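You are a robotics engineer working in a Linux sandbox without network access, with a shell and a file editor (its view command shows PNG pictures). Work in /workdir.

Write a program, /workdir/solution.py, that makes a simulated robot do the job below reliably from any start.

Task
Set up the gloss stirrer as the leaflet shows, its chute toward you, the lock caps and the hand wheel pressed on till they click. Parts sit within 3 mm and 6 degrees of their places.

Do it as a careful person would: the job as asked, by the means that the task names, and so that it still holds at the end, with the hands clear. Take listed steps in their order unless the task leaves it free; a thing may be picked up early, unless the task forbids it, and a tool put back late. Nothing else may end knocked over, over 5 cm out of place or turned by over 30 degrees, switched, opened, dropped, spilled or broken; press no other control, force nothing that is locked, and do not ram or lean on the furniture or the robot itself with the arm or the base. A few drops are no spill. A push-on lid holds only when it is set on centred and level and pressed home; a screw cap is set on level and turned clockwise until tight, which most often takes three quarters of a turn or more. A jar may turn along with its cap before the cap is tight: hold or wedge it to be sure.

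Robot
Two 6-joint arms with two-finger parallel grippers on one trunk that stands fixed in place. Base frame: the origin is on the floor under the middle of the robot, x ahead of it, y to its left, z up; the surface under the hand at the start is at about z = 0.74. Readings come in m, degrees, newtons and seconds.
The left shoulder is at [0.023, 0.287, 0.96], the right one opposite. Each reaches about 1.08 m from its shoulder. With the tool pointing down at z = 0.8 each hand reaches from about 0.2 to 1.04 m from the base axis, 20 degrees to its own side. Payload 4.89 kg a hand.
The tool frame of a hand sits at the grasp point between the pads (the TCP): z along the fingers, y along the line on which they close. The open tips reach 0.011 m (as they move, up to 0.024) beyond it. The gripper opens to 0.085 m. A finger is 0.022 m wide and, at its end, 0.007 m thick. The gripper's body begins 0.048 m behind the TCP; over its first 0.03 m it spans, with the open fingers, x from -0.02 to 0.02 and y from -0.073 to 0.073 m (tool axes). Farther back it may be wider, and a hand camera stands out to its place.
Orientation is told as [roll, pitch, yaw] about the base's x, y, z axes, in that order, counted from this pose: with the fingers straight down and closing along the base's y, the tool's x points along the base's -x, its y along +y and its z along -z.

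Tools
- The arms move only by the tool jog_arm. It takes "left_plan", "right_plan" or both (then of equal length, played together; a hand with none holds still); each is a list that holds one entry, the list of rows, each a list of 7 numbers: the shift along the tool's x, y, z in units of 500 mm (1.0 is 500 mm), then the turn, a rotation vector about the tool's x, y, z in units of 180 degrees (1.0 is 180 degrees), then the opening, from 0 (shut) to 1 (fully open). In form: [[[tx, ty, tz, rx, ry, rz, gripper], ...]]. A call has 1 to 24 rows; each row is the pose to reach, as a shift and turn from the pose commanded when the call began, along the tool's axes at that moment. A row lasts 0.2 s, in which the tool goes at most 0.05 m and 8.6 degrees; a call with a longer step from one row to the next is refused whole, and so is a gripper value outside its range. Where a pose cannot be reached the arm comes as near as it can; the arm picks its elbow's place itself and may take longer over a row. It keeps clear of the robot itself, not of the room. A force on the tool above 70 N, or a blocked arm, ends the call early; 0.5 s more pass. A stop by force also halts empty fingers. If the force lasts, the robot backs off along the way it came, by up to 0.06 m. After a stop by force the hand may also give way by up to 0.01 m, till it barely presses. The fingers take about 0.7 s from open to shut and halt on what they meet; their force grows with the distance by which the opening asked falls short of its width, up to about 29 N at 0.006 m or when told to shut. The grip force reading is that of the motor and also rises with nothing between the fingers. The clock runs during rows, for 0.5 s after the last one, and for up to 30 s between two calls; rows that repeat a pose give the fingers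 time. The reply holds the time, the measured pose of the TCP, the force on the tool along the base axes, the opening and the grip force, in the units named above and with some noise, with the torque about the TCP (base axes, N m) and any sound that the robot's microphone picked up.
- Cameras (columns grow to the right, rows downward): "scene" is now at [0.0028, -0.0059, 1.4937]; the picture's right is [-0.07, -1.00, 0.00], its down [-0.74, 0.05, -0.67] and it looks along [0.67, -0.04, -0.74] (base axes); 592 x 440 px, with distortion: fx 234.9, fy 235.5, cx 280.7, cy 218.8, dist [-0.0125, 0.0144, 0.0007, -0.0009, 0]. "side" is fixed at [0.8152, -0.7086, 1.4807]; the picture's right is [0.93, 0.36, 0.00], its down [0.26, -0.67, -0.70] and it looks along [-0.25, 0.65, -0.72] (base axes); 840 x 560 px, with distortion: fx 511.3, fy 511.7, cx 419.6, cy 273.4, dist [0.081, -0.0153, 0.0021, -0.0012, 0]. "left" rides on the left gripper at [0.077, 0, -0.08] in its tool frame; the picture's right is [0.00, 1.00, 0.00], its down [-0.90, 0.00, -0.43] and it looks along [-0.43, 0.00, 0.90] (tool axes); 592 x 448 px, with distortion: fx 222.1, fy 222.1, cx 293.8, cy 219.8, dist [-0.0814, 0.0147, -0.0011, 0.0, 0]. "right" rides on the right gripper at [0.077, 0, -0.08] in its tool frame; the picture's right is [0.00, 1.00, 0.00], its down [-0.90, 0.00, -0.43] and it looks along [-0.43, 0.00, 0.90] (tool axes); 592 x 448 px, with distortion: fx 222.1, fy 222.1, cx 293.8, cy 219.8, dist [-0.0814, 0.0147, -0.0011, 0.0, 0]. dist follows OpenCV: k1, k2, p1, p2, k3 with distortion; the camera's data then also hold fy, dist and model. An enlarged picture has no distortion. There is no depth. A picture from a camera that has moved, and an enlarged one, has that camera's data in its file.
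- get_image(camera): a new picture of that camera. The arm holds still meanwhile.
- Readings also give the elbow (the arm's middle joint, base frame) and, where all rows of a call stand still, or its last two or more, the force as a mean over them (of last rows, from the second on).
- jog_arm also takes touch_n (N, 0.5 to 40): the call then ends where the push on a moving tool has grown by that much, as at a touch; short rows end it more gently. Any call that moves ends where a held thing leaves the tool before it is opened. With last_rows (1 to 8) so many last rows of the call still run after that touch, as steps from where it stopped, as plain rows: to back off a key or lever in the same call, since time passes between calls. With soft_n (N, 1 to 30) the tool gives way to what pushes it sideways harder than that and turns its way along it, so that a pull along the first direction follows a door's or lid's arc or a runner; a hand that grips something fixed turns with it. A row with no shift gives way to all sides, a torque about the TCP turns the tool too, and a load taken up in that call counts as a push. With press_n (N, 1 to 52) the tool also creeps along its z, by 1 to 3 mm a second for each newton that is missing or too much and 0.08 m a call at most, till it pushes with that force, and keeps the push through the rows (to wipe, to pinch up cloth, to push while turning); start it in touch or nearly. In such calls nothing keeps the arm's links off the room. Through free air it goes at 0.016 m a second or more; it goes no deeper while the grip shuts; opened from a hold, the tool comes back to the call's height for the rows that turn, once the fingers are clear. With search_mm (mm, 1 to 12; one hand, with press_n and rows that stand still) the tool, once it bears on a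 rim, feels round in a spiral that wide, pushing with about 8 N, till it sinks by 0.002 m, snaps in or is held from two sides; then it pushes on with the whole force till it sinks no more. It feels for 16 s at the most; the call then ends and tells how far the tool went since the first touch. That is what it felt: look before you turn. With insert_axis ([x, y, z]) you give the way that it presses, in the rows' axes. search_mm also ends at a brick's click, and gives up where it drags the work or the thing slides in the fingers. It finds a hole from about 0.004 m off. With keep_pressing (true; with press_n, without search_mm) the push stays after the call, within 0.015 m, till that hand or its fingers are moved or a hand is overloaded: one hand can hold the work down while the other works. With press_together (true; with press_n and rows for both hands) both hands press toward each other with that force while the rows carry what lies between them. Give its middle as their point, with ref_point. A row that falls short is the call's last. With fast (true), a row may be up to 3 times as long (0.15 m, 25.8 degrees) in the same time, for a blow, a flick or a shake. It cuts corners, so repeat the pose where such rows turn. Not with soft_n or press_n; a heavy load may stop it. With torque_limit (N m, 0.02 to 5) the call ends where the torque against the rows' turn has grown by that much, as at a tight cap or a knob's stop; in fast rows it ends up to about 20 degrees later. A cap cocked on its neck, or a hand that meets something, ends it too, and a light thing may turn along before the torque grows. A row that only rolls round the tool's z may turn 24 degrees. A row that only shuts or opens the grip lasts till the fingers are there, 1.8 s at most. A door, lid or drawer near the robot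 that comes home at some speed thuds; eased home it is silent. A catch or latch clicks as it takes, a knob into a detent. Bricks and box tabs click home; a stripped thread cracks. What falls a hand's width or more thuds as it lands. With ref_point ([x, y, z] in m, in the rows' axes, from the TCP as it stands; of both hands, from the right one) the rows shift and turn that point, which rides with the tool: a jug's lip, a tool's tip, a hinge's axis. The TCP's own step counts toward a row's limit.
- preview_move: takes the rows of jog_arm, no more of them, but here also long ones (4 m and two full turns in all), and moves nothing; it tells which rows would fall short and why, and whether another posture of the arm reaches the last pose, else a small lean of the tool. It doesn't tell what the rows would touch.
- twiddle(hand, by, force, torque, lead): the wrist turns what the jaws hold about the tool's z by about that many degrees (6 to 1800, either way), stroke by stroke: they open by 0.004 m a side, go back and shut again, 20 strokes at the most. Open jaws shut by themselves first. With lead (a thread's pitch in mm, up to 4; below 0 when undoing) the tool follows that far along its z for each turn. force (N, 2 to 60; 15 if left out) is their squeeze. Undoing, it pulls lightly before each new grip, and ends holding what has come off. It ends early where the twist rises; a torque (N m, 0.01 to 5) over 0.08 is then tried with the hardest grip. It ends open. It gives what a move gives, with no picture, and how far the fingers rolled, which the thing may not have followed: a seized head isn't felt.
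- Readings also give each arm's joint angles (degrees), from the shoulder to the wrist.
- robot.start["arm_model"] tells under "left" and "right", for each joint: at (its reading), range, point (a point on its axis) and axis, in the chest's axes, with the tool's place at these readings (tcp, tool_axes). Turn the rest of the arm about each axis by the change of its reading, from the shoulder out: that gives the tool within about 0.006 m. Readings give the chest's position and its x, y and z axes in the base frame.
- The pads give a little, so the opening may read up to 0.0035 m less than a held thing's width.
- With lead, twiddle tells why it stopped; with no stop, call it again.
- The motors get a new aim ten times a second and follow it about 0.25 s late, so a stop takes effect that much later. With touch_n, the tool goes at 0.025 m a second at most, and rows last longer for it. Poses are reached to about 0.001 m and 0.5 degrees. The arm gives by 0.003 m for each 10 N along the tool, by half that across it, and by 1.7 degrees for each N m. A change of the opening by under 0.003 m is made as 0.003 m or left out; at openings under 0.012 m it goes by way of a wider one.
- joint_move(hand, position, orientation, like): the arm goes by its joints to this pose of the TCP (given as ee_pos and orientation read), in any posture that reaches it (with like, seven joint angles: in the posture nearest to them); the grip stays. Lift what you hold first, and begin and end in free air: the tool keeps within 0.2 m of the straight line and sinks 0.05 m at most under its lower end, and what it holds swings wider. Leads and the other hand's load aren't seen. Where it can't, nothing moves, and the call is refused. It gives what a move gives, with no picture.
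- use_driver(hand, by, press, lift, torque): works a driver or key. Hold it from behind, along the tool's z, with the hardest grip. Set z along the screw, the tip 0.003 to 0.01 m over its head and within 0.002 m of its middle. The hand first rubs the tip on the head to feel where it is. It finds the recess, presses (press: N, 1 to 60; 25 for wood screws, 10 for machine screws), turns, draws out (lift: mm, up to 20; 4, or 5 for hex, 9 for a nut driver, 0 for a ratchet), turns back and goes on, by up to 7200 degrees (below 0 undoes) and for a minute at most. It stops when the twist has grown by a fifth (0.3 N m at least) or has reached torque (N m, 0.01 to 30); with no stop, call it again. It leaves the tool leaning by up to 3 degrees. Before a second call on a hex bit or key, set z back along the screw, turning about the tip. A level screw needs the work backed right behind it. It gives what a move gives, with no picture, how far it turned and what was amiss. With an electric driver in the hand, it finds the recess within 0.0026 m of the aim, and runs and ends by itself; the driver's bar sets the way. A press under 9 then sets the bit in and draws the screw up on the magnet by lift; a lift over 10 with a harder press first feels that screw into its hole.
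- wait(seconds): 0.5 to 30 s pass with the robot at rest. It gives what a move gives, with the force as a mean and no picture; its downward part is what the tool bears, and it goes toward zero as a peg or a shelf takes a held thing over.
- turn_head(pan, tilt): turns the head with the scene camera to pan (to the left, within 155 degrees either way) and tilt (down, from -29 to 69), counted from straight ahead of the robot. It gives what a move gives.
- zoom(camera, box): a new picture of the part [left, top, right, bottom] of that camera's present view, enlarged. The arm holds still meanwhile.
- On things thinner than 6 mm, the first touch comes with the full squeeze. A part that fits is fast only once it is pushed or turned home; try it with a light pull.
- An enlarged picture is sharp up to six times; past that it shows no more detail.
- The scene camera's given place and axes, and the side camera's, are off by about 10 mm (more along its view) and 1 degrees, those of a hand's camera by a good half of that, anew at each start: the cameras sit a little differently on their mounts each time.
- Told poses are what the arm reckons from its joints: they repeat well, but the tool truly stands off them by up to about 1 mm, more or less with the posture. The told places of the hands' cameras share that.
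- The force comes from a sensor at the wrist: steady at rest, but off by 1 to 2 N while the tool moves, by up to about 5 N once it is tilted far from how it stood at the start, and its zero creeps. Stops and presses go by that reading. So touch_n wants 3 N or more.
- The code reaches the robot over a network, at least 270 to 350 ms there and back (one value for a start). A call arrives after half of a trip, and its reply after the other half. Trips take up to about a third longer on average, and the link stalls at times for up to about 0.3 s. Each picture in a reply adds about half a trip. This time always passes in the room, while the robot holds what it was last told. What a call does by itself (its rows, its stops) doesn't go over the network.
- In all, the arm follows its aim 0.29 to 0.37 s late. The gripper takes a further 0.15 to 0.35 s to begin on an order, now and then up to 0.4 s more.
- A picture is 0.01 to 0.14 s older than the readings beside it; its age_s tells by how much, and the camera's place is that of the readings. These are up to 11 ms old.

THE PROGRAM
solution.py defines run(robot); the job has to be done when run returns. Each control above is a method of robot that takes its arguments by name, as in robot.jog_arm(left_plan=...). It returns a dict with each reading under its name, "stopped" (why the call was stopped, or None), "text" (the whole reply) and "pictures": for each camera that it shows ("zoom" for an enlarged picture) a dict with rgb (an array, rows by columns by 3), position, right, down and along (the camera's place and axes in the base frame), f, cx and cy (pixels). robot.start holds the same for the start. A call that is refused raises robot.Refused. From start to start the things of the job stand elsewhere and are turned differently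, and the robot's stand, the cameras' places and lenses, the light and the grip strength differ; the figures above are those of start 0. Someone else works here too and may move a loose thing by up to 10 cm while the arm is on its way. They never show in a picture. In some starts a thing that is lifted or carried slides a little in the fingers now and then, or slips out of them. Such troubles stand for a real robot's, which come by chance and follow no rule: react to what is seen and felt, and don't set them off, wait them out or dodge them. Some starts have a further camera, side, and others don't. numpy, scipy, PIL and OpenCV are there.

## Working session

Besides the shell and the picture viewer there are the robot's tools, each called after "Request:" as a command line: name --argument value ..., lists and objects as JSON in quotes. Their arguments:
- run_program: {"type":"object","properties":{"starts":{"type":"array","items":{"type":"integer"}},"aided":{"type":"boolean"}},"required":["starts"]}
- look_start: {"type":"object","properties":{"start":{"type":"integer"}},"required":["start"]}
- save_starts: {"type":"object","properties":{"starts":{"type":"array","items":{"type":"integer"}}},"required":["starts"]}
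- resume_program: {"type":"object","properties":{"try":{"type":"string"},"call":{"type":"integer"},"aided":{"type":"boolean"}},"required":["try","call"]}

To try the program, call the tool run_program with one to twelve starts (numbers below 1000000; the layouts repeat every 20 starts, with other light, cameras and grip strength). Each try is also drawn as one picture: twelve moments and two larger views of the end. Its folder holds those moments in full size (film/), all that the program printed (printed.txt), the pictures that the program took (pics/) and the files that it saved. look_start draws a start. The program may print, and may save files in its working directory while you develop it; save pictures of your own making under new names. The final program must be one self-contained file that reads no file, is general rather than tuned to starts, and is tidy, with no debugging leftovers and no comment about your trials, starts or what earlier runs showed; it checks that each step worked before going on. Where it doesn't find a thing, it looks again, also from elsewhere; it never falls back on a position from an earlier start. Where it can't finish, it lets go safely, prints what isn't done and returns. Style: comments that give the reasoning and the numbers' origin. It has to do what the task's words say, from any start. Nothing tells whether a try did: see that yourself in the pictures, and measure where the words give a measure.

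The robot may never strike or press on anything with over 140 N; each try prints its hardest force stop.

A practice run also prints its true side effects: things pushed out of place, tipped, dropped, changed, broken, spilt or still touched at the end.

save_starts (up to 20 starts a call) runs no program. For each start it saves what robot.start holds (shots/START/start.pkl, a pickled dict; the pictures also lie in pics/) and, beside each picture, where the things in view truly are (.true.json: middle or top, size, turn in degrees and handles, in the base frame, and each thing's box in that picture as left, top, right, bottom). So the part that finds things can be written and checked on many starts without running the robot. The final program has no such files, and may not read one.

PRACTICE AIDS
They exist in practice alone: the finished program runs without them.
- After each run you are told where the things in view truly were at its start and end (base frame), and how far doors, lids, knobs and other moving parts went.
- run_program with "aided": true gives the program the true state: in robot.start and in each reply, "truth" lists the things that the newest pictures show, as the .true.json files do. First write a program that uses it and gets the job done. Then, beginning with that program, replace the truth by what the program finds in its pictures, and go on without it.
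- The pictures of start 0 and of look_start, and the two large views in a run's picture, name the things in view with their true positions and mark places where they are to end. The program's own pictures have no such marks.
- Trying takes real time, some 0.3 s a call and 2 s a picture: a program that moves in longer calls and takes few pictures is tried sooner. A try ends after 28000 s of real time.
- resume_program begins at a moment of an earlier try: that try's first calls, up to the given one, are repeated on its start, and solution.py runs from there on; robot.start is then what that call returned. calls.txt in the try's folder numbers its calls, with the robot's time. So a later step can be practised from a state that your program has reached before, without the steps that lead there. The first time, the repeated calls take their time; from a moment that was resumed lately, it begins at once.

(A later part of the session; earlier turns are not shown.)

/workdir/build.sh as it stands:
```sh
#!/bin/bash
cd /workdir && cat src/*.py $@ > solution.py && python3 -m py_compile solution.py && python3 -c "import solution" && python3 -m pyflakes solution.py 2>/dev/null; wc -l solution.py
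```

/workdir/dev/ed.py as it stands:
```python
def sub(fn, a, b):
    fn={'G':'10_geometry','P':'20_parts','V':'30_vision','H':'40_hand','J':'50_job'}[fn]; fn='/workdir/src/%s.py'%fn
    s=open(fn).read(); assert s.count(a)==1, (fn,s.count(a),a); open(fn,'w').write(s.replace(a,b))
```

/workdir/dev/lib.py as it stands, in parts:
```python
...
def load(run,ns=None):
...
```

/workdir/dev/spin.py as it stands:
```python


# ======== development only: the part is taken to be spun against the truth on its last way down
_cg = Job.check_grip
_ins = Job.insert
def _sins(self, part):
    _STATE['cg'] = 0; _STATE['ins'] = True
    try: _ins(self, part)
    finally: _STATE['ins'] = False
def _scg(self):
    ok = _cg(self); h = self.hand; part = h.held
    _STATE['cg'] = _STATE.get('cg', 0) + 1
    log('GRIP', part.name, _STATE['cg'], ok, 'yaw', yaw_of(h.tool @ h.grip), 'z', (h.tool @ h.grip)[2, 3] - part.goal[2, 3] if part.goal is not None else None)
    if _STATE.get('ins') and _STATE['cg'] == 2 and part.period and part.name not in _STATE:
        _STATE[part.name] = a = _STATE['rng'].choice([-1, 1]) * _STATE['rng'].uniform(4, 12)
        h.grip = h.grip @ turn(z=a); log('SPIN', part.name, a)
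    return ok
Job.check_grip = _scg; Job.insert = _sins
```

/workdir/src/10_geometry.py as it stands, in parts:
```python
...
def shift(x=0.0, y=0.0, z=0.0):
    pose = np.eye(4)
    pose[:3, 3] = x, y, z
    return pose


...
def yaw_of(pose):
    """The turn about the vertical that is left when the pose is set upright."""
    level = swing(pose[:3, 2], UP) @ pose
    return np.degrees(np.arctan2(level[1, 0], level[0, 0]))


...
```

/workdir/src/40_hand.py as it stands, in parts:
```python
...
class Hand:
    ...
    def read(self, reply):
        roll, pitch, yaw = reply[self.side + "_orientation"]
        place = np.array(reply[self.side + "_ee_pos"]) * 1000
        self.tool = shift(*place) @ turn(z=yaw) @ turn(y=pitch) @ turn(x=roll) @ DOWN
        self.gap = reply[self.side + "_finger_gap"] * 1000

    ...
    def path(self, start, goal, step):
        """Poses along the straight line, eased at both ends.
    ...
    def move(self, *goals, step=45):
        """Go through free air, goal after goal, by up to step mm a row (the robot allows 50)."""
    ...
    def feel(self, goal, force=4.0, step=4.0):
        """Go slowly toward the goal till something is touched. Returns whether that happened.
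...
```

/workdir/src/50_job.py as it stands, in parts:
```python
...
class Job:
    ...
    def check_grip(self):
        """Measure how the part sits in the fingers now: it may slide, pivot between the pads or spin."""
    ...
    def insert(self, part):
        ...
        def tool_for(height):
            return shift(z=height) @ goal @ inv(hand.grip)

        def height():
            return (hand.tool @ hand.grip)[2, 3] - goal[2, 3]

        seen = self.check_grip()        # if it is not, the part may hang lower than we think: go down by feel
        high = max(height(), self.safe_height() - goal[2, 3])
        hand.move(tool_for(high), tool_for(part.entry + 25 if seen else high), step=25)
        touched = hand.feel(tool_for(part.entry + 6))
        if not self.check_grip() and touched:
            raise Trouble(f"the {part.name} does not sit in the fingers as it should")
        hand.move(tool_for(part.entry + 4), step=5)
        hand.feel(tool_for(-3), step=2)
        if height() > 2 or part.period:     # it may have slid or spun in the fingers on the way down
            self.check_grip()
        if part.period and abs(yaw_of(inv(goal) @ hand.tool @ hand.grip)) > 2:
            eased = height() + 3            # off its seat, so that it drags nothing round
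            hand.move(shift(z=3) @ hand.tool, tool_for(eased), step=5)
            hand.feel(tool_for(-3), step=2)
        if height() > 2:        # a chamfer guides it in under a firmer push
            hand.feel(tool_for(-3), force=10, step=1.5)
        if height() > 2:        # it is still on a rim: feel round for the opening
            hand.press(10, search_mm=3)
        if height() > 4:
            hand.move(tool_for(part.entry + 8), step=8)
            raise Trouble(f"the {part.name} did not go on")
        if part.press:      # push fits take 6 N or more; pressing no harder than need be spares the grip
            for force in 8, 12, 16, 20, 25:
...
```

Request:
run_program --starts '[1021,1063,1147]' --aided true

```text
start 1021: the program ran to its end; ended at 516 s after 208 calls; force stops 0; side effects: none; picture: runs/028_start1021/film.png
truly, at the start (base frame, m): stirrer bowl middle [0.666, 0.318, 0.777], turned -91.0 degrees; stirring paddle middle [0.531, 0.281, 0.795], turned -91.0 degrees; stirrer lid middle [0.715, -0.217, 0.757], turned -89.0 degrees; shaft bushing middle [0.589, -0.239, 0.754], turned -89.0 degrees; glitter chute middle [0.569, 0.467, 0.755], turned -16.0 degrees; lock cap middle [0.567, -0.304, 0.754], turned -89.0 degrees; lock cap middle [0.619, -0.303, 0.754], turned -89.0 degrees; hand wheel middle [0.443, -0.109, 0.76], turned 102.0 degrees; bowl tray middle [0.616, 0.319, 0.751], turned -91.0 degrees; stirrer lid tray middle [0.663, -0.218, 0.746], turned -89.0 degrees; stirrer stand middle [0.638, 0.06, 0.789], turned -90.0 degrees
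truly, at the end (base frame, m): stirrer bowl middle [0.639, 0.059, 0.787], turned -91.0 degrees; stirring paddle middle [0.639, 0.059, 0.809], turned -93.0 degrees; stirrer lid middle [0.638, 0.06, 0.827], turned -90.0 degrees; shaft bushing middle [0.639, 0.059, 0.838], turned -90.0 degrees; glitter chute middle [0.594, 0.059, 0.832], turned -85.0 degrees; lock cap middle [0.638, -0.023, 0.835], turned -89.0 degrees; lock cap middle [0.638, 0.143, 0.835], turned -70.0 degrees; hand wheel middle [0.639, 0.059, 0.869], turned -90.0 degrees; bowl tray middle [0.616, 0.319, 0.751], turned -91.0 degrees; dishtowel middle [0.674, 0.676, 0.759], its own corners [[0.647, 0.761, 0.743], [0.568, 0.603, 0.743], [0.762, 0.585, 0.743], [0.71, 0.812, 0.743]], 31% lying open; stirrer lid tray middle [0.663, -0.218, 0.746], turned -89.0 degrees
The stirrer is set up.

start 1063: the program ran to its end; ended at 501 s after 219 calls; force stops 0; side effects: none; picture: runs/028_start1063/film.png
truly, at the start (base frame, m): stirrer bowl middle [0.676, 0.255, 0.777], turned -93.0 degrees; stirring paddle middle [0.539, 0.222, 0.795], turned -93.0 degrees; stirrer lid middle [0.655, -0.305, 0.757], turned -94.0 degrees; shaft bushing middle [0.527, -0.316, 0.754], turned -94.0 degrees; glitter chute middle [0.49, 0.211, 0.767], turned -112.0 degrees; lock cap middle [0.5, -0.379, 0.754], turned -94.0 degrees; lock cap middle [0.552, -0.383, 0.754], turned -94.0 degrees; hand wheel middle [0.46, -0.118, 0.76], turned -43.0 degrees; stirrer lid tray middle [0.603, -0.301, 0.746], turned -94.0 degrees; bowl tray middle [0.626, 0.258, 0.751], turned -93.0 degrees; stirrer stand middle [0.588, 0.01, 0.789], turned -90.0 degrees; stirrer leaflet middle [0.888, 0.016, 0.873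], turned -92.0 degrees
truly, at the end (base frame, m): stirrer bowl middle [0.589, 0.01, 0.787], turned -73.0 degrees; stirring paddle middle [0.589, 0.01, 0.809], turned -90.0 degrees; stirrer lid middle [0.588, 0.01, 0.827], turned -90.0 degrees; shaft bushing middle [0.589, 0.01, 0.838], turned -92.0 degrees; glitter chute middle [0.545, 0.01, 0.832], turned -112.0 degrees; lock cap middle [0.588, -0.073, 0.835], turned -95.0 degrees; lock cap middle [0.588, 0.093, 0.835], turned -94.0 degrees; hand wheel middle [0.589, 0.01, 0.869], turned -89.0 degrees; stirrer lid tray middle [0.603, -0.301, 0.746], turned -94.0 degrees; dishtowel middle [0.624, 0.626, 0.759], its own corners [[0.597, 0.711, 0.743], [0.518, 0.553, 0.743], [0.712, 0.535, 0.743], [0.66, 0.762, 0.743]], 31% lying open; bowl tray middle [0.626, 0.258, 0.751], turned -93.0 degrees
The stirrer is set up.

start 1147: the program ran to its end; ended at 536 s after 226 calls; force stops 0; side effects: none; picture: runs/028_start1147/film.png
truly, at the start (base frame, m): stirrer bowl middle [0.769, 0.219, 0.777], turned -84.0 degrees; stirring paddle middle [0.639, 0.165, 0.795], turned -84.0 degrees; stirrer lid middle [0.811, -0.322, 0.757], turned -91.0 degrees; shaft bushing middle [0.683, -0.34, 0.754], turned -91.0 degrees; glitter chute middle [0.701, 0.352, 0.753], turned -111.0 degrees; lock cap middle [0.659, -0.405, 0.754], turned -91.0 degrees; lock cap middle [0.711, -0.406, 0.754], turned -91.0 degrees; hand wheel middle [0.536, -0.14, 0.76], turned 29.0 degrees; stirrer lid tray middle [0.759, -0.321, 0.746], turned -91.0 degrees; bowl tray middle [0.719, 0.214, 0.751], turned -84.0 degrees; stirrer stand middle [0.738, -0.04, 0.789], turned -90.0 degrees
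truly, at the end (base frame, m): stirrer bowl middle [0.739, -0.04, 0.787], turned -84.0 degrees; stirring paddle middle [0.739, -0.04, 0.809], turned -90.0 degrees; stirrer lid middle [0.738, -0.04, 0.827], turned -90.0 degrees; shaft bushing middle [0.739, -0.04, 0.838], turned -91.0 degrees; glitter chute middle [0.694, -0.04, 0.832], turned 2.0 degrees; lock cap middle [0.738, -0.123, 0.835], turned -91.0 degrees; lock cap middle [0.738, 0.043, 0.835], turned -92.0 degrees; hand wheel middle [0.739, -0.04, 0.869], turned -90.0 degrees
The stirrer is set up.
```

```bash
cd /workdir && for d in runs/028*; do echo == $d; grep -E "^(GRIP (paddle|lid|hand)|SPIN)" $d/log.txt | tr '\n' ';' | sed 's/GRIP //g; s/True //g'; echo; done; awk '/^insert paddle/,/^pick lid/' runs/028_start1021/log.txt | cut -c1-170; awk '/^insert hand/,/^pick chute/' runs/028_start1021/log.txt | cut -c1-170
```

```text
== runs/028_start1021
paddle 1 yaw 2.27 z 109.27;paddle 2 yaw -0.01 z 27.11;SPIN paddle 5.61;paddle 3 yaw -5.38 z -0.68;lid 1 yaw 0.31 z 64.68;lid 2 yaw -0.22 z 44.87;SPIN lid 9.72;lid 3 yaw -9.55 z 16.52;hand wheel 1 yaw 0.66 z 29.99;hand wheel 2 yaw 0.28 z 17.3;SPIN hand wheel -5.6;hand wheel 3 yaw 5.82 z 0.77;
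== runs/028_start1063
paddle 1 yaw -179.75 z 107.43;paddle 2 yaw -179.75 z 27.14;SPIN paddle 9.7;paddle 3 yaw 170.34 z -1.23;lid 1 yaw 0.1 z 65.15;lid 2 yaw 0.06 z 45.37;SPIN lid 7.36;lid 3 yaw -7.43 z 16.82;hand wheel 1 yaw -1.05 z 29.44;hand wheel 2 yaw -0.63 z 17.24;SPIN hand wheel -6.32;hand wheel 3 yaw 6.14 z 1.13;
== runs/028_start1147
paddle 1 yaw 0.17 z 108.62;paddle 2 yaw 0.11 z 26.88;SPIN paddle 10.04;paddle 3 yaw -9.99 z -0.17;lid 1 yaw -0.08 z 65.54;lid 2 yaw -0.06 z 46.52;SPIN lid 6.14;lid 3 yaw -5.98 z 16.65;hand wheel 1 yaw 0.12 z 31.02;hand wheel 2 yaw -0.12 z 17.62;SPIN hand wheel 9.6;hand wheel 3 yaw -9.64 z 0.85;
insert paddle c61
 m40 BOWL_PIN 1.0 [637.7  60.  757.9] tilt 0.0 yaw 0.1 d [ 0.13 -0.35 -0.  ] 0.0s
 m41 PADDLE 0.87 [710.1  60.6 868. ] tilt 0.1 yaw 2.2 d [-0.81  0.68  1.58] 0.6s
    pinned by [ 0.42  0.12 -0.79] to [710.54  60.76 867.18]
GRIP paddle 1 True yaw 2.27 z 109.27
  c66 t182 {'touch_n': 4.0} [639.   59.3 870.2] F [0.1, 0.2, -0.6] gap 12.0 
 m42 PADDLE 0.85 [637.2  59.9 785.3] tilt 0.1 yaw 0.0 d [-0.82 -0.03  0.61] 0.8s
    pinned by [ 0.18  0.01 -0.3 ] to [637.4   59.94 785.02]
GRIP paddle 2 True yaw -0.01 z 27.11
SPIN paddle 5.61
  c68 t185 {} [638.9  59.4 867.9] F [0.2, 0.2, -0.2] gap 12.0 
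  c69 t189 {'touch_n': 4.0} [639.   58.9 842.2] F [0.3, -0.1, 1.1] gap 12.0 stopped in row 15 (left hand): the force on the tool changed by as much as was asked; the comm
 m43 PADDLE 0.84 [637.8  60.  757.3] tilt 0.1 yaw -5.4 d [-0.13  0.19  0.14] 0.7s
    pinned by [-0.05  0.03 -0.07] to [637.72  60.02 757.23]
GRIP paddle 3 True yaw -5.38 z -0.68
  c72 t194 {'touch_n': 4.0} [638.9  59.  842.1] F [0.4, 0.0, 0.6] gap 12.0 stopped in row 3 (left hand): the force on the tool changed by as much as was asked; the comman
  c73 t196 {} [638.9  59.  842.1] F [0.3, 0.0, 0.1] gap 21.6 
 m44 PADDLE 0.89 [637.9  59.7 757.2] tilt 0.1 yaw -0.2 d [ 0.17 -0.28 -0.67] 0.4s
    pinned by [-0.19  0.04  0.33] to [637.75  59.74 757.57]
pick lid c75
insert hand wheel c168
 m68 SHAFT_IN_BUSHING 0.98 [638.7  59.2 849.4] tilt 0.0 yaw -0.0 d [-0.27 -0.29 -0.  ] 0.0s
 m69 WHEEL 0.88 [652.9 134.6 879.3] tilt 0.6 yaw 0.8 d [ 0.74  0.03 -0.13] 0.5s
    pinned by [-0.09  0.07  0.06] to [652.81 134.67 879.4 ]
GRIP hand wheel 1 True yaw 0.66 z 29.99
  c174 t434 {'touch_n': 4.0} [638.5  59.2 892.9] F [1.0, 0.7, 0.4] gap 50.8 
 m70 WHEEL 0.85 [639.4  57.5 866.7] tilt 0.6 yaw 0.4 d [ 0.03 -1.67  0.05] 0.6s
    pinned by [-0.07  0.09 -0.03] to [639.31  57.55 866.71]
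GRIP hand wheel 2 True yaw 0.28 z 17.3
SPIN hand wheel -5.6
  c176 t437 {} [638.7  59.1 891.3] F [0.6, 1.2, 0.0] gap 50.8 
  c177 t440 {'touch_n': 4.0} [638.4  59.7 876.4] F [0.9, 1.4, 0.8] gap 50.8 stopped in row 10 (right hand): the force on the tool changed by as much as was asked; the com
 m71 WHEEL 0.85 [639.6  58.4 850.3] tilt 0.6 yaw 5.9 d [ 0.31 -1.42  0.22] 0.7s
    pinned by [-0.06  0.2  -0.11] to [639.49  58.57 850.18]
GRIP hand wheel 3 True yaw 5.82 z 0.77
  c180 t446 {'touch_n': 4.0} [638.3  59.  876.6] F [0.8, 1.5, 0.9] gap 50.8 stopped in row 4 (right hand): the force on the tool changed by as much as was asked; the comm
  c181 t448 {'press_n': 8} [638.3  58.8 876.1] F [-0.3, 2.7, 8.0] gap 50.8 
  c182 t450 {'press_n': 12} [638.5  59.3 876. ] F [-0.8, 2.6, 11.7] gap 50.8 
  c183 t452 {'press_n': 16} [638.6  59.4 875.8] F [-0.1, 2.1, 15.9] gap 50.8 
  c184 t454 {'press_n': 20} [639.   59.5 874.7] F [-1.0, 1.2, 19.7] gap 50.8 heard: snap
  c185 t457 {} [638.8  59.7 874.9] F [1.2, 0.8, 0.9] gap 62.4 
  c187 t462 {} [638.4  59.2 942. ] F [0.5, 0.3, 0.1] gap 62.4 
 m72 WHEEL 0.85 [639.9  58.7 848.9] tilt 0.0 yaw 0.3 d [ 1.22 -0.45 -0.49] 0.6s
    pinned by [-0.   -0.09  0.24] to [639.93  58.62 849.16]
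pick chute c188
```

```bash
cd /workdir && cat > /tmp/e6.py <<'E'
exec(open('/workdir/dev/ed.py').read())
sub('J', '''        hand.move(tool_for(part.entry + 4), step=5)
        hand.feel(tool_for(-3), step=2)
        if height() > 2 or part.period:     # it may have slid or spun in the fingers on the way down
            self.check_grip()
        if part.period and abs(yaw_of(inv(goal) @ hand.tool @ hand.grip)) > 2:
            eased = height() + 3            # off its seat, so that it drags nothing round
            hand.move(shift(z=3) @ hand.tool, tool_for(eased), step=5)
            hand.feel(tool_for(-3), step=2)
''', '''        for tries_left in 2, 1, 0:
            hand.move(tool_for(part.entry + 4), step=5)
            hand.feel(tool_for(-3), step=2)
            if height() > 2 or part.period:     # it may have slid or spun in the fingers on the way down
                self.check_grip()
            if not (part.period and tries_left) or abs(yaw_of(inv(goal) @ hand.tool @ hand.grip)) < 2.5:
                break
            # Lift it right off before turning it back, so that it drags nothing round.
            hand.move(shift(z=part.entry + 4 - height()) @ hand.tool, step=5)
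''')
E
python3 /tmp/e6.py; ./build.sh dev/hook.py dev/spin.py
```

```text
1528 solution.py
```

Request:
run_program --starts '[1021,1126,1042]' --aided true

```text
start 1021: the program ran to its end; ended at 545 s after 220 calls; force stops 0; side effects: none; picture: runs/029_start1021/film.png
truly, at the start (base frame, m): stirrer bowl middle [0.666, 0.318, 0.777], turned -91.0 degrees; stirring paddle middle [0.531, 0.281, 0.795], turned -91.0 degrees; stirrer lid middle [0.715, -0.217, 0.757], turned -89.0 degrees; shaft bushing middle [0.589, -0.239, 0.754], turned -89.0 degrees; glitter chute middle [0.569, 0.467, 0.755], turned -16.0 degrees; lock cap middle [0.567, -0.304, 0.754], turned -89.0 degrees; lock cap middle [0.619, -0.303, 0.754], turned -89.0 degrees; hand wheel middle [0.443, -0.109, 0.76], turned 102.0 degrees; bowl tray middle [0.616, 0.319, 0.751], turned -91.0 degrees; stirrer lid tray middle [0.663, -0.218, 0.746], turned -89.0 degrees; stirrer stand middle [0.638, 0.06, 0.789], turned -90.0 degrees
truly, at the end (base frame, m): stirrer bowl middle [0.638, 0.059, 0.787], turned -91.0 degrees; stirring paddle middle [0.639, 0.059, 0.809], turned -90.0 degrees; stirrer lid middle [0.638, 0.06, 0.827], turned -90.0 degrees; shaft bushing middle [0.638, 0.059, 0.838], turned -90.0 degrees; glitter chute middle [0.594, 0.059, 0.832], turned -85.0 degrees; lock cap middle [0.638, -0.023, 0.835], turned -90.0 degrees; lock cap middle [0.638, 0.143, 0.835], turned -89.0 degrees; hand wheel middle [0.639, 0.059, 0.869], turned -90.0 degrees; bowl tray middle [0.616, 0.319, 0.751], turned -91.0 degrees; dishtowel middle [0.674, 0.676, 0.759], its own corners [[0.647, 0.761, 0.743], [0.568, 0.603, 0.743], [0.762, 0.585, 0.743], [0.71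, 0.812, 0.743]], 31% lying open; stirrer lid tray middle [0.663, -0.218, 0.746], turned -89.0 degrees
The stirrer is set up.

start 1126: the program ran to its end; ended at 586 s after 244 calls; force stops 0; side effects: none; picture: runs/029_start1126/film.png
truly, at the start (base frame, m): stirrer bowl middle [0.765, 0.161, 0.777], turned -92.0 degrees; stirring paddle middle [0.628, 0.126, 0.795], turned -92.0 degrees; stirrer lid middle [0.754, -0.375, 0.757], turned -96.0 degrees; shaft bushing middle [0.626, -0.382, 0.754], turned -96.0 degrees; glitter chute middle [0.683, 0.356, 0.755], turned 18.0 degrees; lock cap middle [0.597, -0.445, 0.754], turned -96.0 degrees; lock cap middle [0.649, -0.45, 0.754], turned -96.0 degrees; hand wheel middle [0.613, -0.289, 0.764], turned 52.0 degrees; stirrer lid tray middle [0.703, -0.37, 0.746], turned -96.0 degrees; stirrer stand middle [0.688, -0.09, 0.789], turned -90.0 degrees; bowl tray middle [0.715, 0.163, 0.751], turned -92.0 degrees
truly, at the end (base frame, m): stirrer bowl middle [0.688, -0.09, 0.787], turned -92.0 degrees; stirring paddle middle [0.688, -0.09, 0.809], turned -90.0 degrees; stirrer lid middle [0.688, -0.09, 0.827], turned -90.0 degrees; shaft bushing middle [0.688, -0.09, 0.838], turned -90.0 degrees; glitter chute middle [0.644, -0.091, 0.832], turned 167.0 degrees; lock cap middle [0.688, -0.173, 0.835], turned -97.0 degrees; lock cap middle [0.688, -0.007, 0.835], turned -96.0 degrees; hand wheel middle [0.688, -0.09, 0.869], turned -90.0 degrees; dishtowel middle [0.724, 0.526, 0.759], its own corners [[0.697, 0.611, 0.743], [0.618, 0.453, 0.743], [0.812, 0.435, 0.743], [0.76, 0.662, 0.743]], 31% lying open; stirrer lid tray middle [0.703, -0.37, 0.746], turned -96.0 degrees
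The stirrer is set up.

start 1042: the program ran to its end; ended at 647 s after 267 calls; force stops 0; side effects: none; picture: runs/029_start1042/film.png
truly, at the start (base frame, m): stirrer bowl middle [0.718, 0.265, 0.777], turned -91.0 degrees; stirring paddle middle [0.582, 0.227, 0.795], turned -91.0 degrees; stirrer lid middle [0.715, -0.252, 0.757], turned -84.0 degrees; shaft bushing middle [0.591, -0.286, 0.754], turned -84.0 degrees; glitter chute middle [0.553, 0.335, 0.757], turned 70.0 degrees; lock cap middle [0.575, -0.353, 0.754], turned -84.0 degrees; lock cap middle [0.627, -0.347, 0.754], turned -84.0 degrees; hand wheel middle [0.427, -0.145, 0.76], turned 71.0 degrees; stirrer lid tray middle [0.663, -0.258, 0.746], turned -84.0 degrees; bowl tray middle [0.668, 0.265, 0.751], turned -91.0 degrees; stirrer stand middle [0.638, 0.01, 0.789], turned -90.0 degrees
truly, at the end (base frame, m): stirrer bowl middle [0.638, 0.011, 0.787], turned -91.0 degrees; stirring paddle middle [0.638, 0.011, 0.809], turned -89.0 degrees; stirrer lid middle [0.639, 0.01, 0.827], turned -90.0 degrees; shaft bushing middle [0.639, 0.011, 0.838], turned -84.0 degrees; glitter chute middle [0.595, 0.01, 0.832], turned -47.0 degrees; lock cap middle [0.638, -0.073, 0.835], turned -82.0 degrees; lock cap middle [0.638, 0.093, 0.835], turned -81.0 degrees; hand wheel middle [0.638, 0.011, 0.869], turned -90.0 degrees; dishtowel middle [0.674, 0.626, 0.759], its own corners [[0.647, 0.711, 0.743], [0.568, 0.553, 0.743], [0.762, 0.535, 0.743], [0.71, 0.762, 0.743]], 31% lying open; bowl tray middle [0.668, 0.265, 0.751], turned -91.0 degrees; stirrer lid tray middle [0.663, -0.258, 0.746], turned -84.0 degrees
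Trying again, as the right hand did not get where it should: stopped in row 7 (right hand): the held thing left the tool; the commanded pose is now the measured one.
The stirrer is set up.
```

```bash
cd /workdir && ./build.sh && rm -f log.txt && awk 'length>120{print FNR": "length}' solution.py; grep -c -E "development|_STATE|pickle|open\(" solution.py; cp solution.py /tmp/solution_030.py
```

```text
1440 solution.py
0
```

Request:
run_program --starts '[2010,2031,2052,2073,2094,2115,2136,2157,2178,2199]'

```text
start 2010: the program ran to its end; ended at 487 s after 213 calls; force stops 0; side effects: none; picture: runs/030_start2010/film.png
truly, at the start (base frame, m): stirrer bowl middle [0.647, 0.391, 0.777], turned -83.0 degrees; stirring paddle middle [0.518, 0.334, 0.795], turned -83.0 degrees; stirrer lid middle [0.666, -0.205, 0.757], turned -96.0 degrees; shaft bushing middle [0.538, -0.211, 0.754], turned -96.0 degrees; glitter chute middle [0.521, 0.515, 0.755], turned -33.0 degrees; lock cap middle [0.508, -0.273, 0.754], turned -96.0 degrees; lock cap middle [0.56, -0.279, 0.754], turned -96.0 degrees; hand wheel middle [0.503, -0.126, 0.764], turned -113.0 degrees; stirrer lid tray middle [0.615, -0.199, 0.746], turned -96.0 degrees; bowl tray middle [0.597, 0.385, 0.751], turned -83.0 degrees; stirrer stand middle [0.588, 0.11, 0.789], turned -90.0 degrees; stirrer leaflet middle [0.883, 0.122, 0.873], turned -91.0 degrees
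truly, at the end (base frame, m): stirrer bowl middle [0.589, 0.111, 0.787], turned -77.0 degrees; stirring paddle middle [0.589, 0.111, 0.809], turned -90.0 degrees; stirrer lid middle [0.588, 0.11, 0.827], turned -90.0 degrees; shaft bushing middle [0.589, 0.111, 0.838], turned -90.0 degrees; glitter chute middle [0.544, 0.11, 0.832], turned -33.0 degrees; lock cap middle [0.588, 0.027, 0.835], turned -98.0 degrees; lock cap middle [0.588, 0.193, 0.835], turned -98.0 degrees; hand wheel middle [0.589, 0.111, 0.869], turned -88.0 degrees; bowl tray middle [0.597, 0.385, 0.751], turned -83.0 degrees; stirrer lid tray middle [0.615, -0.199, 0.746], turned -96.0 degrees; dishtowel middle [0.624, 0.726, 0.759], its own corners [[0.597, 0.811, 0.743], [0.518, 0.653, 0.743], [0.712, 0.635, 0.743], [0.66, 0.862, 0.743]], 31% lying open
Trying again, as the left hand did not get where it should: stopped in row 12 (left hand): the held thing left the tool; the commanded pose is now the measured one.
The stirrer is set up.

start 2031: the program ran to its end; ended at 499 s after 208 calls; force stops 0; side effects: none; picture: runs/030_start2031/film.png
truly, at the start (base frame, m): stirrer bowl middle [0.655, 0.287, 0.777], turned -79.0 degrees; stirring paddle middle [0.53, 0.223, 0.795], turned -79.0 degrees; stirrer lid middle [0.665, -0.267, 0.757], turned -90.0 degrees; shaft bushing middle [0.538, -0.287, 0.754], turned -90.0 degrees; glitter chute middle [0.488, 0.181, 0.767], turned 51.0 degrees; lock cap middle [0.515, -0.352, 0.754], turned -90.0 degrees; lock cap middle [0.567, -0.352, 0.754], turned -90.0 degrees; hand wheel middle [0.422, -0.158, 0.76], turned 40.0 degrees; stirrer lid tray middle [0.613, -0.267, 0.746], turned -90.0 degrees; bowl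 tray middle [0.606, 0.278, 0.751], turned -79.0 degrees; stirrer stand middle [0.588, 0.01, 0.789], turned -90.0 degrees
truly, at the end (base frame, m): stirrer bowl middle [0.588, 0.01, 0.787], turned -79.0 degrees; stirring paddle middle [0.589, 0.011, 0.809], turned -90.0 degrees; stirrer lid middle [0.589, 0.01, 0.827], turned -90.0 degrees; shaft bushing middle [0.589, 0.011, 0.838], turned -90.0 degrees; glitter chute middle [0.544, 0.01, 0.832], turned 50.0 degrees; lock cap middle [0.588, -0.073, 0.835], turned -90.0 degrees; lock cap middle [0.588, 0.093, 0.835], turned -90.0 degrees; hand wheel middle [0.589, 0.011, 0.869], turned -91.0 degrees; dishtowel middle [0.624, 0.626, 0.759], its own corners [[0.597, 0.711, 0.743], [0.518, 0.553, 0.743], [0.712, 0.535, 0.743], [0.66, 0.762, 0.743]], 31% lying open; bowl tray middle [0.606, 0.278, 0.751], turned -79.0 degrees; stirrer lid tray middle [0.613, -0.267, 0.746], turned -90.0 degrees
The stirrer is set up.

start 2052: the program ran to its end; ended at 480 s after 210 calls; force stops 0; side effects: none; picture: runs/030_start2052/film.png
truly, at the start (base frame, m): stirrer bowl middle [0.751, 0.229, 0.777], turned -95.0 degrees; stirring paddle middle [0.613, 0.2, 0.795], turned -95.0 degrees; stirrer lid middle [0.76, -0.31, 0.757], turned -90.0 degrees; shaft bushing middle [0.633, -0.33, 0.754], turned -90.0 degrees; glitter chute middle [0.59, 0.337, 0.759], turned 135.0 degrees; lock cap middle [0.61, -0.395, 0.754], turned -90.0 degrees; lock cap middle [0.662, -0.395, 0.754], turned -90.0 degrees; hand wheel middle [0.519, -0.151, 0.76], turned 157.0 degrees; stirrer lid tray middle [0.708, -0.31, 0.746], turned -90.0 degrees; bowl tray middle [0.701, 0.233, 0.751], turned -95.0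 degrees; stirrer stand middle [0.688, -0.04, 0.789], turned -90.0 degrees; stirrer leaflet middle [0.992, -0.024, 0.873], turned -90.0 degrees
truly, at the end (base frame, m): stirrer bowl middle [0.689, -0.04, 0.787], turned -95.0 degrees; stirring paddle middle [0.689, -0.04, 0.809], turned -90.0 degrees; stirrer lid middle [0.688, -0.04, 0.827], turned -90.0 degrees; shaft bushing middle [0.689, -0.04, 0.838], turned -90.0 degrees; glitter chute middle [0.645, -0.04, 0.832], turned 135.0 degrees; lock cap middle [0.688, -0.123, 0.835], turned -90.0 degrees; lock cap middle [0.688, 0.043, 0.835], turned -90.0 degrees; hand wheel middle [0.689, -0.04, 0.869], turned -90.0 degrees; dishtowel middle [0.724, 0.576, 0.759], its own corners [[0.697, 0.661, 0.743], [0.618, 0.503, 0.743], [0.812, 0.485, 0.743], [0.76, 0.712, 0.743]], 31% lying open; stirrer lid tray middle [0.708, -0.31, 0.746], turned -90.0 degrees
The stirrer is set up.

start 2073: the program ran to its end; ended at 538 s after 229 calls; force stops 0; side effects: none; picture: runs/030_start2073/film.png
truly, at the start (base frame, m): stirrer bowl middle [0.652, 0.263, 0.777], turned -78.0 degrees; stirring paddle middle [0.529, 0.195, 0.795], turned -78.0 degrees; stirrer lid middle [0.664, -0.33, 0.757], turned -91.0 degrees; shaft bushing middle [0.537, -0.349, 0.754], turned -91.0 degrees; glitter chute middle [0.488, 0.373, 0.755], turned 147.0 degrees; lock cap middle [0.513, -0.414, 0.754], turned -91.0 degrees; lock cap middle [0.565, -0.414, 0.754], turned -91.0 degrees; hand wheel middle [0.391, -0.215, 0.76], turned -14.0 degrees; bowl tray middle [0.603, 0.252, 0.751], turned -78.0 degrees; stirrer lid tray middle [0.612, -0.33, 0.746], turned -91.0 degrees; stirrer stand middle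 [0.588, -0.04, 0.789], turned -90.0 degrees; dishtowel middle [0.624, 0.576, 0.759], its own corners [[0.597, 0.661, 0.743], [0.518, 0.503, 0.743], [0.712, 0.485, 0.743], [0.66, 0.712, 0.743]], 31% lying open; stirrer leaflet middle [0.89, 0.029, 0.873], turned -93.0 degrees
truly, at the end (base frame, m): stirrer bowl middle [0.589, -0.04, 0.787], turned -78.0 degrees; stirring paddle middle [0.589, -0.04, 0.809], turned -90.0 degrees; stirrer lid middle [0.588, -0.04, 0.827], turned -90.0 degrees; shaft bushing middle [0.589, -0.04, 0.838], turned -105.0 degrees; glitter chute middle [0.545, -0.039, 0.832], turned -142.0 degrees; lock cap middle [0.588, -0.123, 0.835], turned -91.0 degrees; lock cap middle [0.588, 0.043, 0.835], turned -91.0 degrees; hand wheel middle [0.589, -0.04, 0.869], turned -91.0 degrees; dishtowel middle [0.624, 0.576, 0.759], its own corners [[0.597, 0.661, 0.743], [0.518, 0.503, 0.743], [0.712, 0.485, 0.743], [0.66, 0.712, 0.743]], 31% lying open; stirrer lid tray middle [0.612, -0.33, 0.746], turned -91.0 degrees; bowl tray middle [0.603, 0.252, 0.751], turned -78.0 degrees
Trying again, as the right hand did not get where it should: stopped in row 6 (right hand): the held thing left the tool; the commanded pose is now the measured one.
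Trying again, as the fingers missed the hand wheel.
The stirrer is set up.

start 2094: the program ran to its end; ended at 512 s after 219 calls; force stops 0; side effects: none; picture: runs/030_start2094/film.png
truly, at the start (base frame, m): stirrer bowl middle [0.704, 0.208, 0.777], turned -88.0 degrees; stirring paddle middle [0.571, 0.163, 0.795], turned -88.0 degrees; stirrer lid middle [0.697, -0.315, 0.757], turned -90.0 degrees; shaft bushing middle [0.57, -0.334, 0.754], turned -90.0 degrees; glitter chute middle [0.551, 0.309, 0.757], turned -11.0 degrees; lock cap middle [0.546, -0.399, 0.754], turned -90.0 degrees; lock cap middle [0.598, -0.4, 0.754], turned -90.0 degrees; hand wheel middle [0.526, -0.219, 0.764], turned -31.0 degrees; bowl tray middle [0.654, 0.206, 0.751], turned -88.0 degrees; stirrer lid tray middle [0.645, -0.315, 0.746], turned -90.0 degrees; stirrer stand middle [0.638, -0.04, 0.789], turned -90.0 degrees; stirrer leaflet middle [0.912, -0.006, 0.873], turned -90.0 degrees
truly, at the end (base frame, m): stirrer bowl middle [0.639, -0.04, 0.787], turned -84.0 degrees; stirring paddle middle [0.639, -0.04, 0.809], turned -90.0 degrees; stirrer lid middle [0.638, -0.04, 0.827], turned -90.0 degrees; shaft bushing middle [0.639, -0.04, 0.838], turned -89.0 degrees; glitter chute middle [0.595, -0.04, 0.832], turned -52.0 degrees; lock cap middle [0.638, -0.123, 0.835], turned -90.0 degrees; lock cap middle [0.638, 0.043, 0.835], turned -106.0 degrees; hand wheel middle [0.639, -0.04, 0.869], turned -90.0 degrees; dishtowel middle [0.674, 0.576, 0.759], its own corners [[0.647, 0.661, 0.743], [0.568, 0.503, 0.743], [0.762, 0.485, 0.743], [0.71, 0.712, 0.743]], 31% lying open; stirrer lid tray middle [0.645, -0.315, 0.746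], turned -90.0 degrees; bowl tray middle [0.654, 0.206, 0.751], turned -88.0 degrees
The stirrer is set up.

start 2115: the program ran to its end; ended at 631 s after 257 calls; force stops 0; side effects: none; picture: runs/030_start2115/film.png
truly, at the start (base frame, m): stirrer bowl middle [0.658, 0.355, 0.777], turned -85.0 degrees; stirring paddle middle [0.527, 0.303, 0.795], turned -85.0 degrees; stirrer lid middle [0.664, -0.201, 0.757], turned -89.0 degrees; shaft bushing middle [0.537, -0.222, 0.754], turned -89.0 degrees; glitter chute middle [0.502, 0.256, 0.757], turned -141.0 degrees; lock cap middle [0.514, -0.287, 0.754], turned -89.0 degrees; lock cap middle [0.566, -0.287, 0.754], turned -89.0 degrees; hand wheel middle [0.376, -0.114, 0.76], turned 116.0 degrees; bowl tray middle [0.609, 0.351, 0.751], turned -85.0 degrees; stirrer lid tray middle [0.612, -0.201, 0.746], turned -89.0 degrees; dishtowel middle [0.624, 0.676, 0.759], its own corners [[0.597, 0.761, 0.743], [0.518, 0.603, 0.743], [0.712, 0.585, 0.743], [0.66, 0.812, 0.743]], 31% lying open; stirrer leaflet middle [0.881, 0.075, 0.873], turned -93.0 degrees; stirrer stand middle [0.588, 0.06, 0.789], turned -90.0 degrees
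truly, at the end (base frame, m): stirrer bowl middle [0.588, 0.06, 0.787], turned -81.0 degrees; stirring paddle middle [0.588, 0.06, 0.809], turned -90.0 degrees; stirrer lid middle [0.588, 0.06, 0.827], turned -90.0 degrees; shaft bushing middle [0.588, 0.06, 0.838], turned -91.0 degrees; glitter chute middle [0.545, 0.06, 0.832], turned -83.0 degrees; lock cap middle [0.588, -0.023, 0.835], turned -89.0 degrees; lock cap middle [0.588, 0.143, 0.835], turned -89.0 degrees; hand wheel middle [0.588, 0.06, 0.869], turned -92.0 degrees; bowl tray middle [0.609, 0.351, 0.751], turned -85.0 degrees; dishtowel middle [0.624, 0.676, 0.759], its own corners [[0.597, 0.761, 0.743], [0.518, 0.603, 0.743], [0.712, 0.585, 0.743], [0.66, 0.812, 0.743]], 31% lying open; stirrer lid tray middle [0.612, -0.201, 0.746], turned -89.0 degrees
Trying again, as the right hand did not get where it should: stopped in row 21 (right hand): the held thing left the tool; the commanded pose is now the measured one.
Trying again, as the right hand did not get where it should: out of reach.
Trying again, as the right hand did not get where it should: out of reach.
The stirrer is set up.

start 2136: the program ran to its end; ended at 586 s after 251 calls; force stops 0; side effects: none; picture: runs/030_start2136/film.png
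truly, at the start (base frame, m): stirrer bowl middle [0.71, 0.191, 0.777], turned -86.0 degrees; stirring paddle middle [0.578, 0.142, 0.795], turned -86.0 degrees; stirrer lid middle [0.712, -0.416, 0.757], turned -101.0 degrees; shaft bushing middle [0.583, -0.41, 0.754], turned -101.0 degrees; glitter chute middle [0.514, 0.096, 0.753], turned -106.0 degrees; lock cap middle [0.548, -0.469, 0.754], turned -101.0 degrees; lock cap middle [0.599, -0.48, 0.754], turned -101.0 degrees; hand wheel middle [0.46, -0.283, 0.76], turned -138.0 degrees; bowl tray middle [0.66, 0.188, 0.751], turned -86.0 degrees; stirrer lid tray middle [0.661, -0.405, 0.746], turned -101.0 degrees; stirrer stand middle [0.638, -0.09, 0.789], turned -90.0 degrees; stirrer leaflet middle [0.938, -0.09, 0.873], turned -90.0 degrees
truly, at the end (base frame, m): stirrer bowl middle [0.638, -0.091, 0.787], turned -85.0 degrees; stirring paddle middle [0.638, -0.09, 0.809], turned -90.0 degrees; stirrer lid middle [0.638, -0.091, 0.827], turned -90.0 degrees; shaft bushing middle [0.638, -0.09, 0.838], turned -102.0 degrees; glitter chute middle [0.595, -0.091, 0.832], turned -46.0 degrees; lock cap middle [0.638, -0.174, 0.835], turned -103.0 degrees; lock cap middle [0.638, -0.008, 0.835], turned -102.0 degrees; hand wheel middle [0.638, -0.09, 0.869], turned -90.0 degrees; dishtowel middle [0.674, 0.526, 0.759], its own corners [[0.647, 0.611, 0.743], [0.567, 0.453, 0.743], [0.762, 0.435, 0.743], [0.71, 0.662, 0.743]], 31% lying open; stirrer lid tray middle [0.661, -0.405, 0.746], turned -101.0 degrees
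Trying again, as the left hand did not get where it should: stopped in row 7 (left hand): the held thing left the tool; the commanded pose is now the measured one.
The stirrer is set up.

start 2157: the program ran to its end; ended at 486 s after 204 calls; force stops 0; side effects: none; picture: runs/030_start2157/film.png
truly, at the start (base frame, m): stirrer bowl middle [0.636, 0.353, 0.777], turned -81.0 degrees; stirring paddle middle [0.509, 0.293, 0.795], turned -81.0 degrees; stirrer lid middle [0.652, -0.247, 0.757], turned -94.0 degrees; shaft bushing middle [0.524, -0.258, 0.754], turned -94.0 degrees; glitter chute middle [0.583, 0.241, 0.759], turned -161.0 degrees; lock cap middle [0.496, -0.321, 0.754], turned -94.0 degrees; lock cap middle [0.548, -0.325, 0.754], turned -94.0 degrees; hand wheel middle [0.537, -0.145, 0.764], turned -111.0 degrees; stirrer lid tray middle [0.6, -0.243, 0.746], turned -94.0 degrees; stirrer stand middle [0.588, 0.06, 0.789], turned -90.0 degrees; bowl tray middle [0.587, 0.345, 0.751], turned -81.0 degrees; stirrer leaflet middle [0.877, 0.084, 0.873], turned -90.0 degrees
truly, at the end (base frame, m): stirrer bowl middle [0.589, 0.06, 0.787], turned -81.0 degrees; stirring paddle middle [0.588, 0.06, 0.809], turned -90.0 degrees; stirrer lid middle [0.588, 0.06, 0.827], turned -90.0 degrees; shaft bushing middle [0.588, 0.06, 0.838], turned -94.0 degrees; glitter chute middle [0.544, 0.061, 0.832], turned -162.0 degrees; lock cap middle [0.588, -0.023, 0.835], turned -94.0 degrees; lock cap middle [0.588, 0.143, 0.835], turned -94.0 degrees; hand wheel middle [0.588, 0.06, 0.869], turned -91.0 degrees; bowl tray middle [0.587, 0.345, 0.751], turned -81.0 degrees; stirrer lid tray middle [0.6, -0.243, 0.746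], turned -94.0 degrees; dishtowel middle [0.624, 0.676, 0.759], its own corners [[0.597, 0.761, 0.743], [0.518, 0.603, 0.743], [0.712, 0.585, 0.743], [0.66, 0.812, 0.743]], 31% lying open
The stirrer is set up.

start 2178: the program ran to its end; ended at 469 s after 207 calls; force stops 0; side effects: none; picture: runs/030_start2178/film.png
truly, at the start (base frame, m): stirrer bowl middle [0.745, 0.34, 0.777], turned -86.0 degrees; stirring paddle middle [0.614, 0.29, 0.795], turned -86.0 degrees; stirrer lid middle [0.76, -0.201, 0.757], turned -88.0 degrees; shaft bushing middle [0.634, -0.227, 0.754], turned -88.0 degrees; glitter chute middle [0.593, 0.439, 0.759], turned -140.0 degrees; lock cap middle [0.614, -0.293, 0.754], turned -88.0 degrees; lock cap middle [0.666, -0.29, 0.754], turned -88.0 degrees; hand wheel middle [0.515, -0.153, 0.76], turned 171.0 degrees; bowl tray middle [0.695, 0.336, 0.751], turned -86.0 degrees; stirrer lid tray middle [0.708, -0.203, 0.746], turned -88.0 degrees; stirrer stand middle [0.688, 0.06, 0.789], turned -90.0 degrees; dishtowel middle [0.724, 0.676, 0.759], its own corners [[0.697, 0.761, 0.743], [0.618, 0.603, 0.743], [0.812, 0.585, 0.743], [0.76, 0.812, 0.743]], 31% lying open
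truly, at the end (base frame, m): stirrer bowl middle [0.689, 0.061, 0.787], turned -85.0 degrees; stirring paddle middle [0.689, 0.061, 0.809], turned -90.0 degrees; stirrer lid middle [0.688, 0.06, 0.827], turned -90.0 degrees; shaft bushing middle [0.689, 0.061, 0.838], turned -90.0 degrees; glitter chute middle [0.645, 0.06, 0.832], turned -90.0 degrees; lock cap middle [0.688, -0.023, 0.835], turned -88.0 degrees; lock cap middle [0.688, 0.143, 0.835], turned -87.0 degrees; hand wheel middle [0.689, 0.061, 0.869], turned -90.0 degrees; bowl tray middle [0.695, 0.336, 0.751], turned -86.0 degrees
The stirrer is set up.

start 2199: the program ran to its end; ended at 502 s after 214 calls; force stops 0; side effects: none; picture: runs/030_start2199/film.png
truly, at the start (base frame, m): stirrer bowl middle [0.632, 0.322, 0.777], turned -106.0 degrees; stirring paddle middle [0.492, 0.322, 0.795], turned -106.0 degrees; stirrer lid middle [0.664, -0.21, 0.757], turned -92.0 degrees; shaft bushing middle [0.537, -0.226, 0.754], turned -92.0 degrees; glitter chute middle [0.589, 0.485, 0.755], turned -104.0 degrees; lock cap middle [0.512, -0.29, 0.754], turned -92.0 degrees; lock cap middle [0.564, -0.292, 0.754], turned -92.0 degrees; hand wheel middle [0.389, -0.066, 0.76], turned 35.0 degrees; stirrer lid tray middle [0.612, -0.208, 0.746], turned -92.0 degrees; bowl tray middle [0.585, 0.336, 0.751], turned -106.0 degrees; stirrer stand middle [0.588, 0.06, 0.789], turned -90.0 degrees
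truly, at the end (base frame, m): stirrer bowl middle [0.589, 0.06, 0.787], turned -106.0 degrees; stirring paddle middle [0.589, 0.059, 0.809], turned -90.0 degrees; stirrer lid middle [0.589, 0.06, 0.827], turned -90.0 degrees; shaft bushing middle [0.589, 0.059, 0.838], turned -92.0 degrees; glitter chute middle [0.545, 0.06, 0.832], turned -164.0 degrees; lock cap middle [0.588, -0.023, 0.835], turned -92.0 degrees; lock cap middle [0.588, 0.143, 0.835], turned -92.0 degrees; hand wheel middle [0.589, 0.059, 0.869], turned -90.0 degrees; bowl tray middle [0.585, 0.335, 0.751], turned -106.0 degrees; dishtowel middle [0.624, 0.676, 0.759], its own corners [[0.597, 0.761, 0.743], [0.518, 0.603, 0.743], [0.712, 0.585, 0.743], [0.66, 0.812, 0.743]], 31% lying open; stirrer lid tray middle [0.612, -0.208, 0.746], turned -92.0 degrees
The stirrer is set up.
```

```bash
cd /workdir && d=runs/030_start2115; python3 - <<'E'
import glob,cv2,numpy as np,os,json
fs=sorted(f for f in glob.glob('/workdir/runs/030_start2115/pics/*.png') if 'zoom' in f)[-48:]
ims=[]
for f in fs:
    J=json.load(open(f[:-3]+'json'))
    c=cv2.resize(cv2.imread(f),(224,170),interpolation=cv2.INTER_AREA); cv2.putText(c,os.path.basename(f)[:3]+' %d,%d,%d'%tuple(np.array(J['position'])*1000),(2,16),0,0.55,(0,255,255),2); ims.append(c)
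cv2.imwrite('/tmp/a.png',np.vstack([np.hstack(ims[i:i+8]) for i in range(0,48,8)]))
E
sed -n 68,260p $d/calls.txt | awk '{printf "%s:%s%s ", $1, int($2), ($4=="zoom"?"z":"")}'
```

```text
68:175 69:177 70:178z 71:180 72:184 73:184z 74:187 75:190 76:190z 77:196 78:201 79:201z 80:205 81:208 82:210 83:212 84:216 85:217z 86:218z 87:222 88:223 89:225 90:225z 91:229 92:234 93:235z 94:239 95:241 96:242z 97:247 98:249 99:249z 100:251 101:254 102:256 103:259 104:264 105:264z 106:265z 107:268 108:270 109:270z 110:272 111:275 112:277 113:278 114:281 115:283 116:285 117:285z 118:291 119:292 120:292z 121:294 122:296 123:299 124:301 125:304 126:308 127:309 128:310z 129:310z 130:313 131:314 132:316 133:317z 134:318 135:321 136:323 137:325 138:327 139:330 140:331 141:332z 142:336 143:336z 144:338 145:341 146:343 147:345 148:350 149:350z 150:351z 151:353 152:355 153:356z 154:357 155:363 156:365 157:367 158:368z 159:373 160:374z 161:376 162:380 163:382 164:385 165:390 166:392 167:393 168:397 169:397z 170:406 171:406z 172:408z 173:418 174:419z 175:425 176:430 177:432 178:435 179:441 180:447 181:448 182:449 183:451 184:452 185:453 186:454 187:456 188:457 189:458z 190:465 191:470 192:474 193:476 194:479 195:480 196:483 197:488 198:488z 199:491 200:495 201:498 202:500 203:506 204:510 205:510z 206:510z 207:514 208:515 209:516z 210:518 211:521 212:521z 213:524 214:526 215:528 216:530 217:532 218:535 219:538 220:539 221:539z 222:546 223:547 224:551 225:552z 226:554 227:558 228:560 229:563 230:563z 231:570 232:571 233:575 234:577 235:580 236:586 237:588 238:588z 239:593 240:593z 241:595 242:599 243:601 244:603 245:608 246:608z 247:609z 248:612 249:614 250:614z 251:616 252:619 253:621 254:624 255:624z 256:629 257:630 
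```

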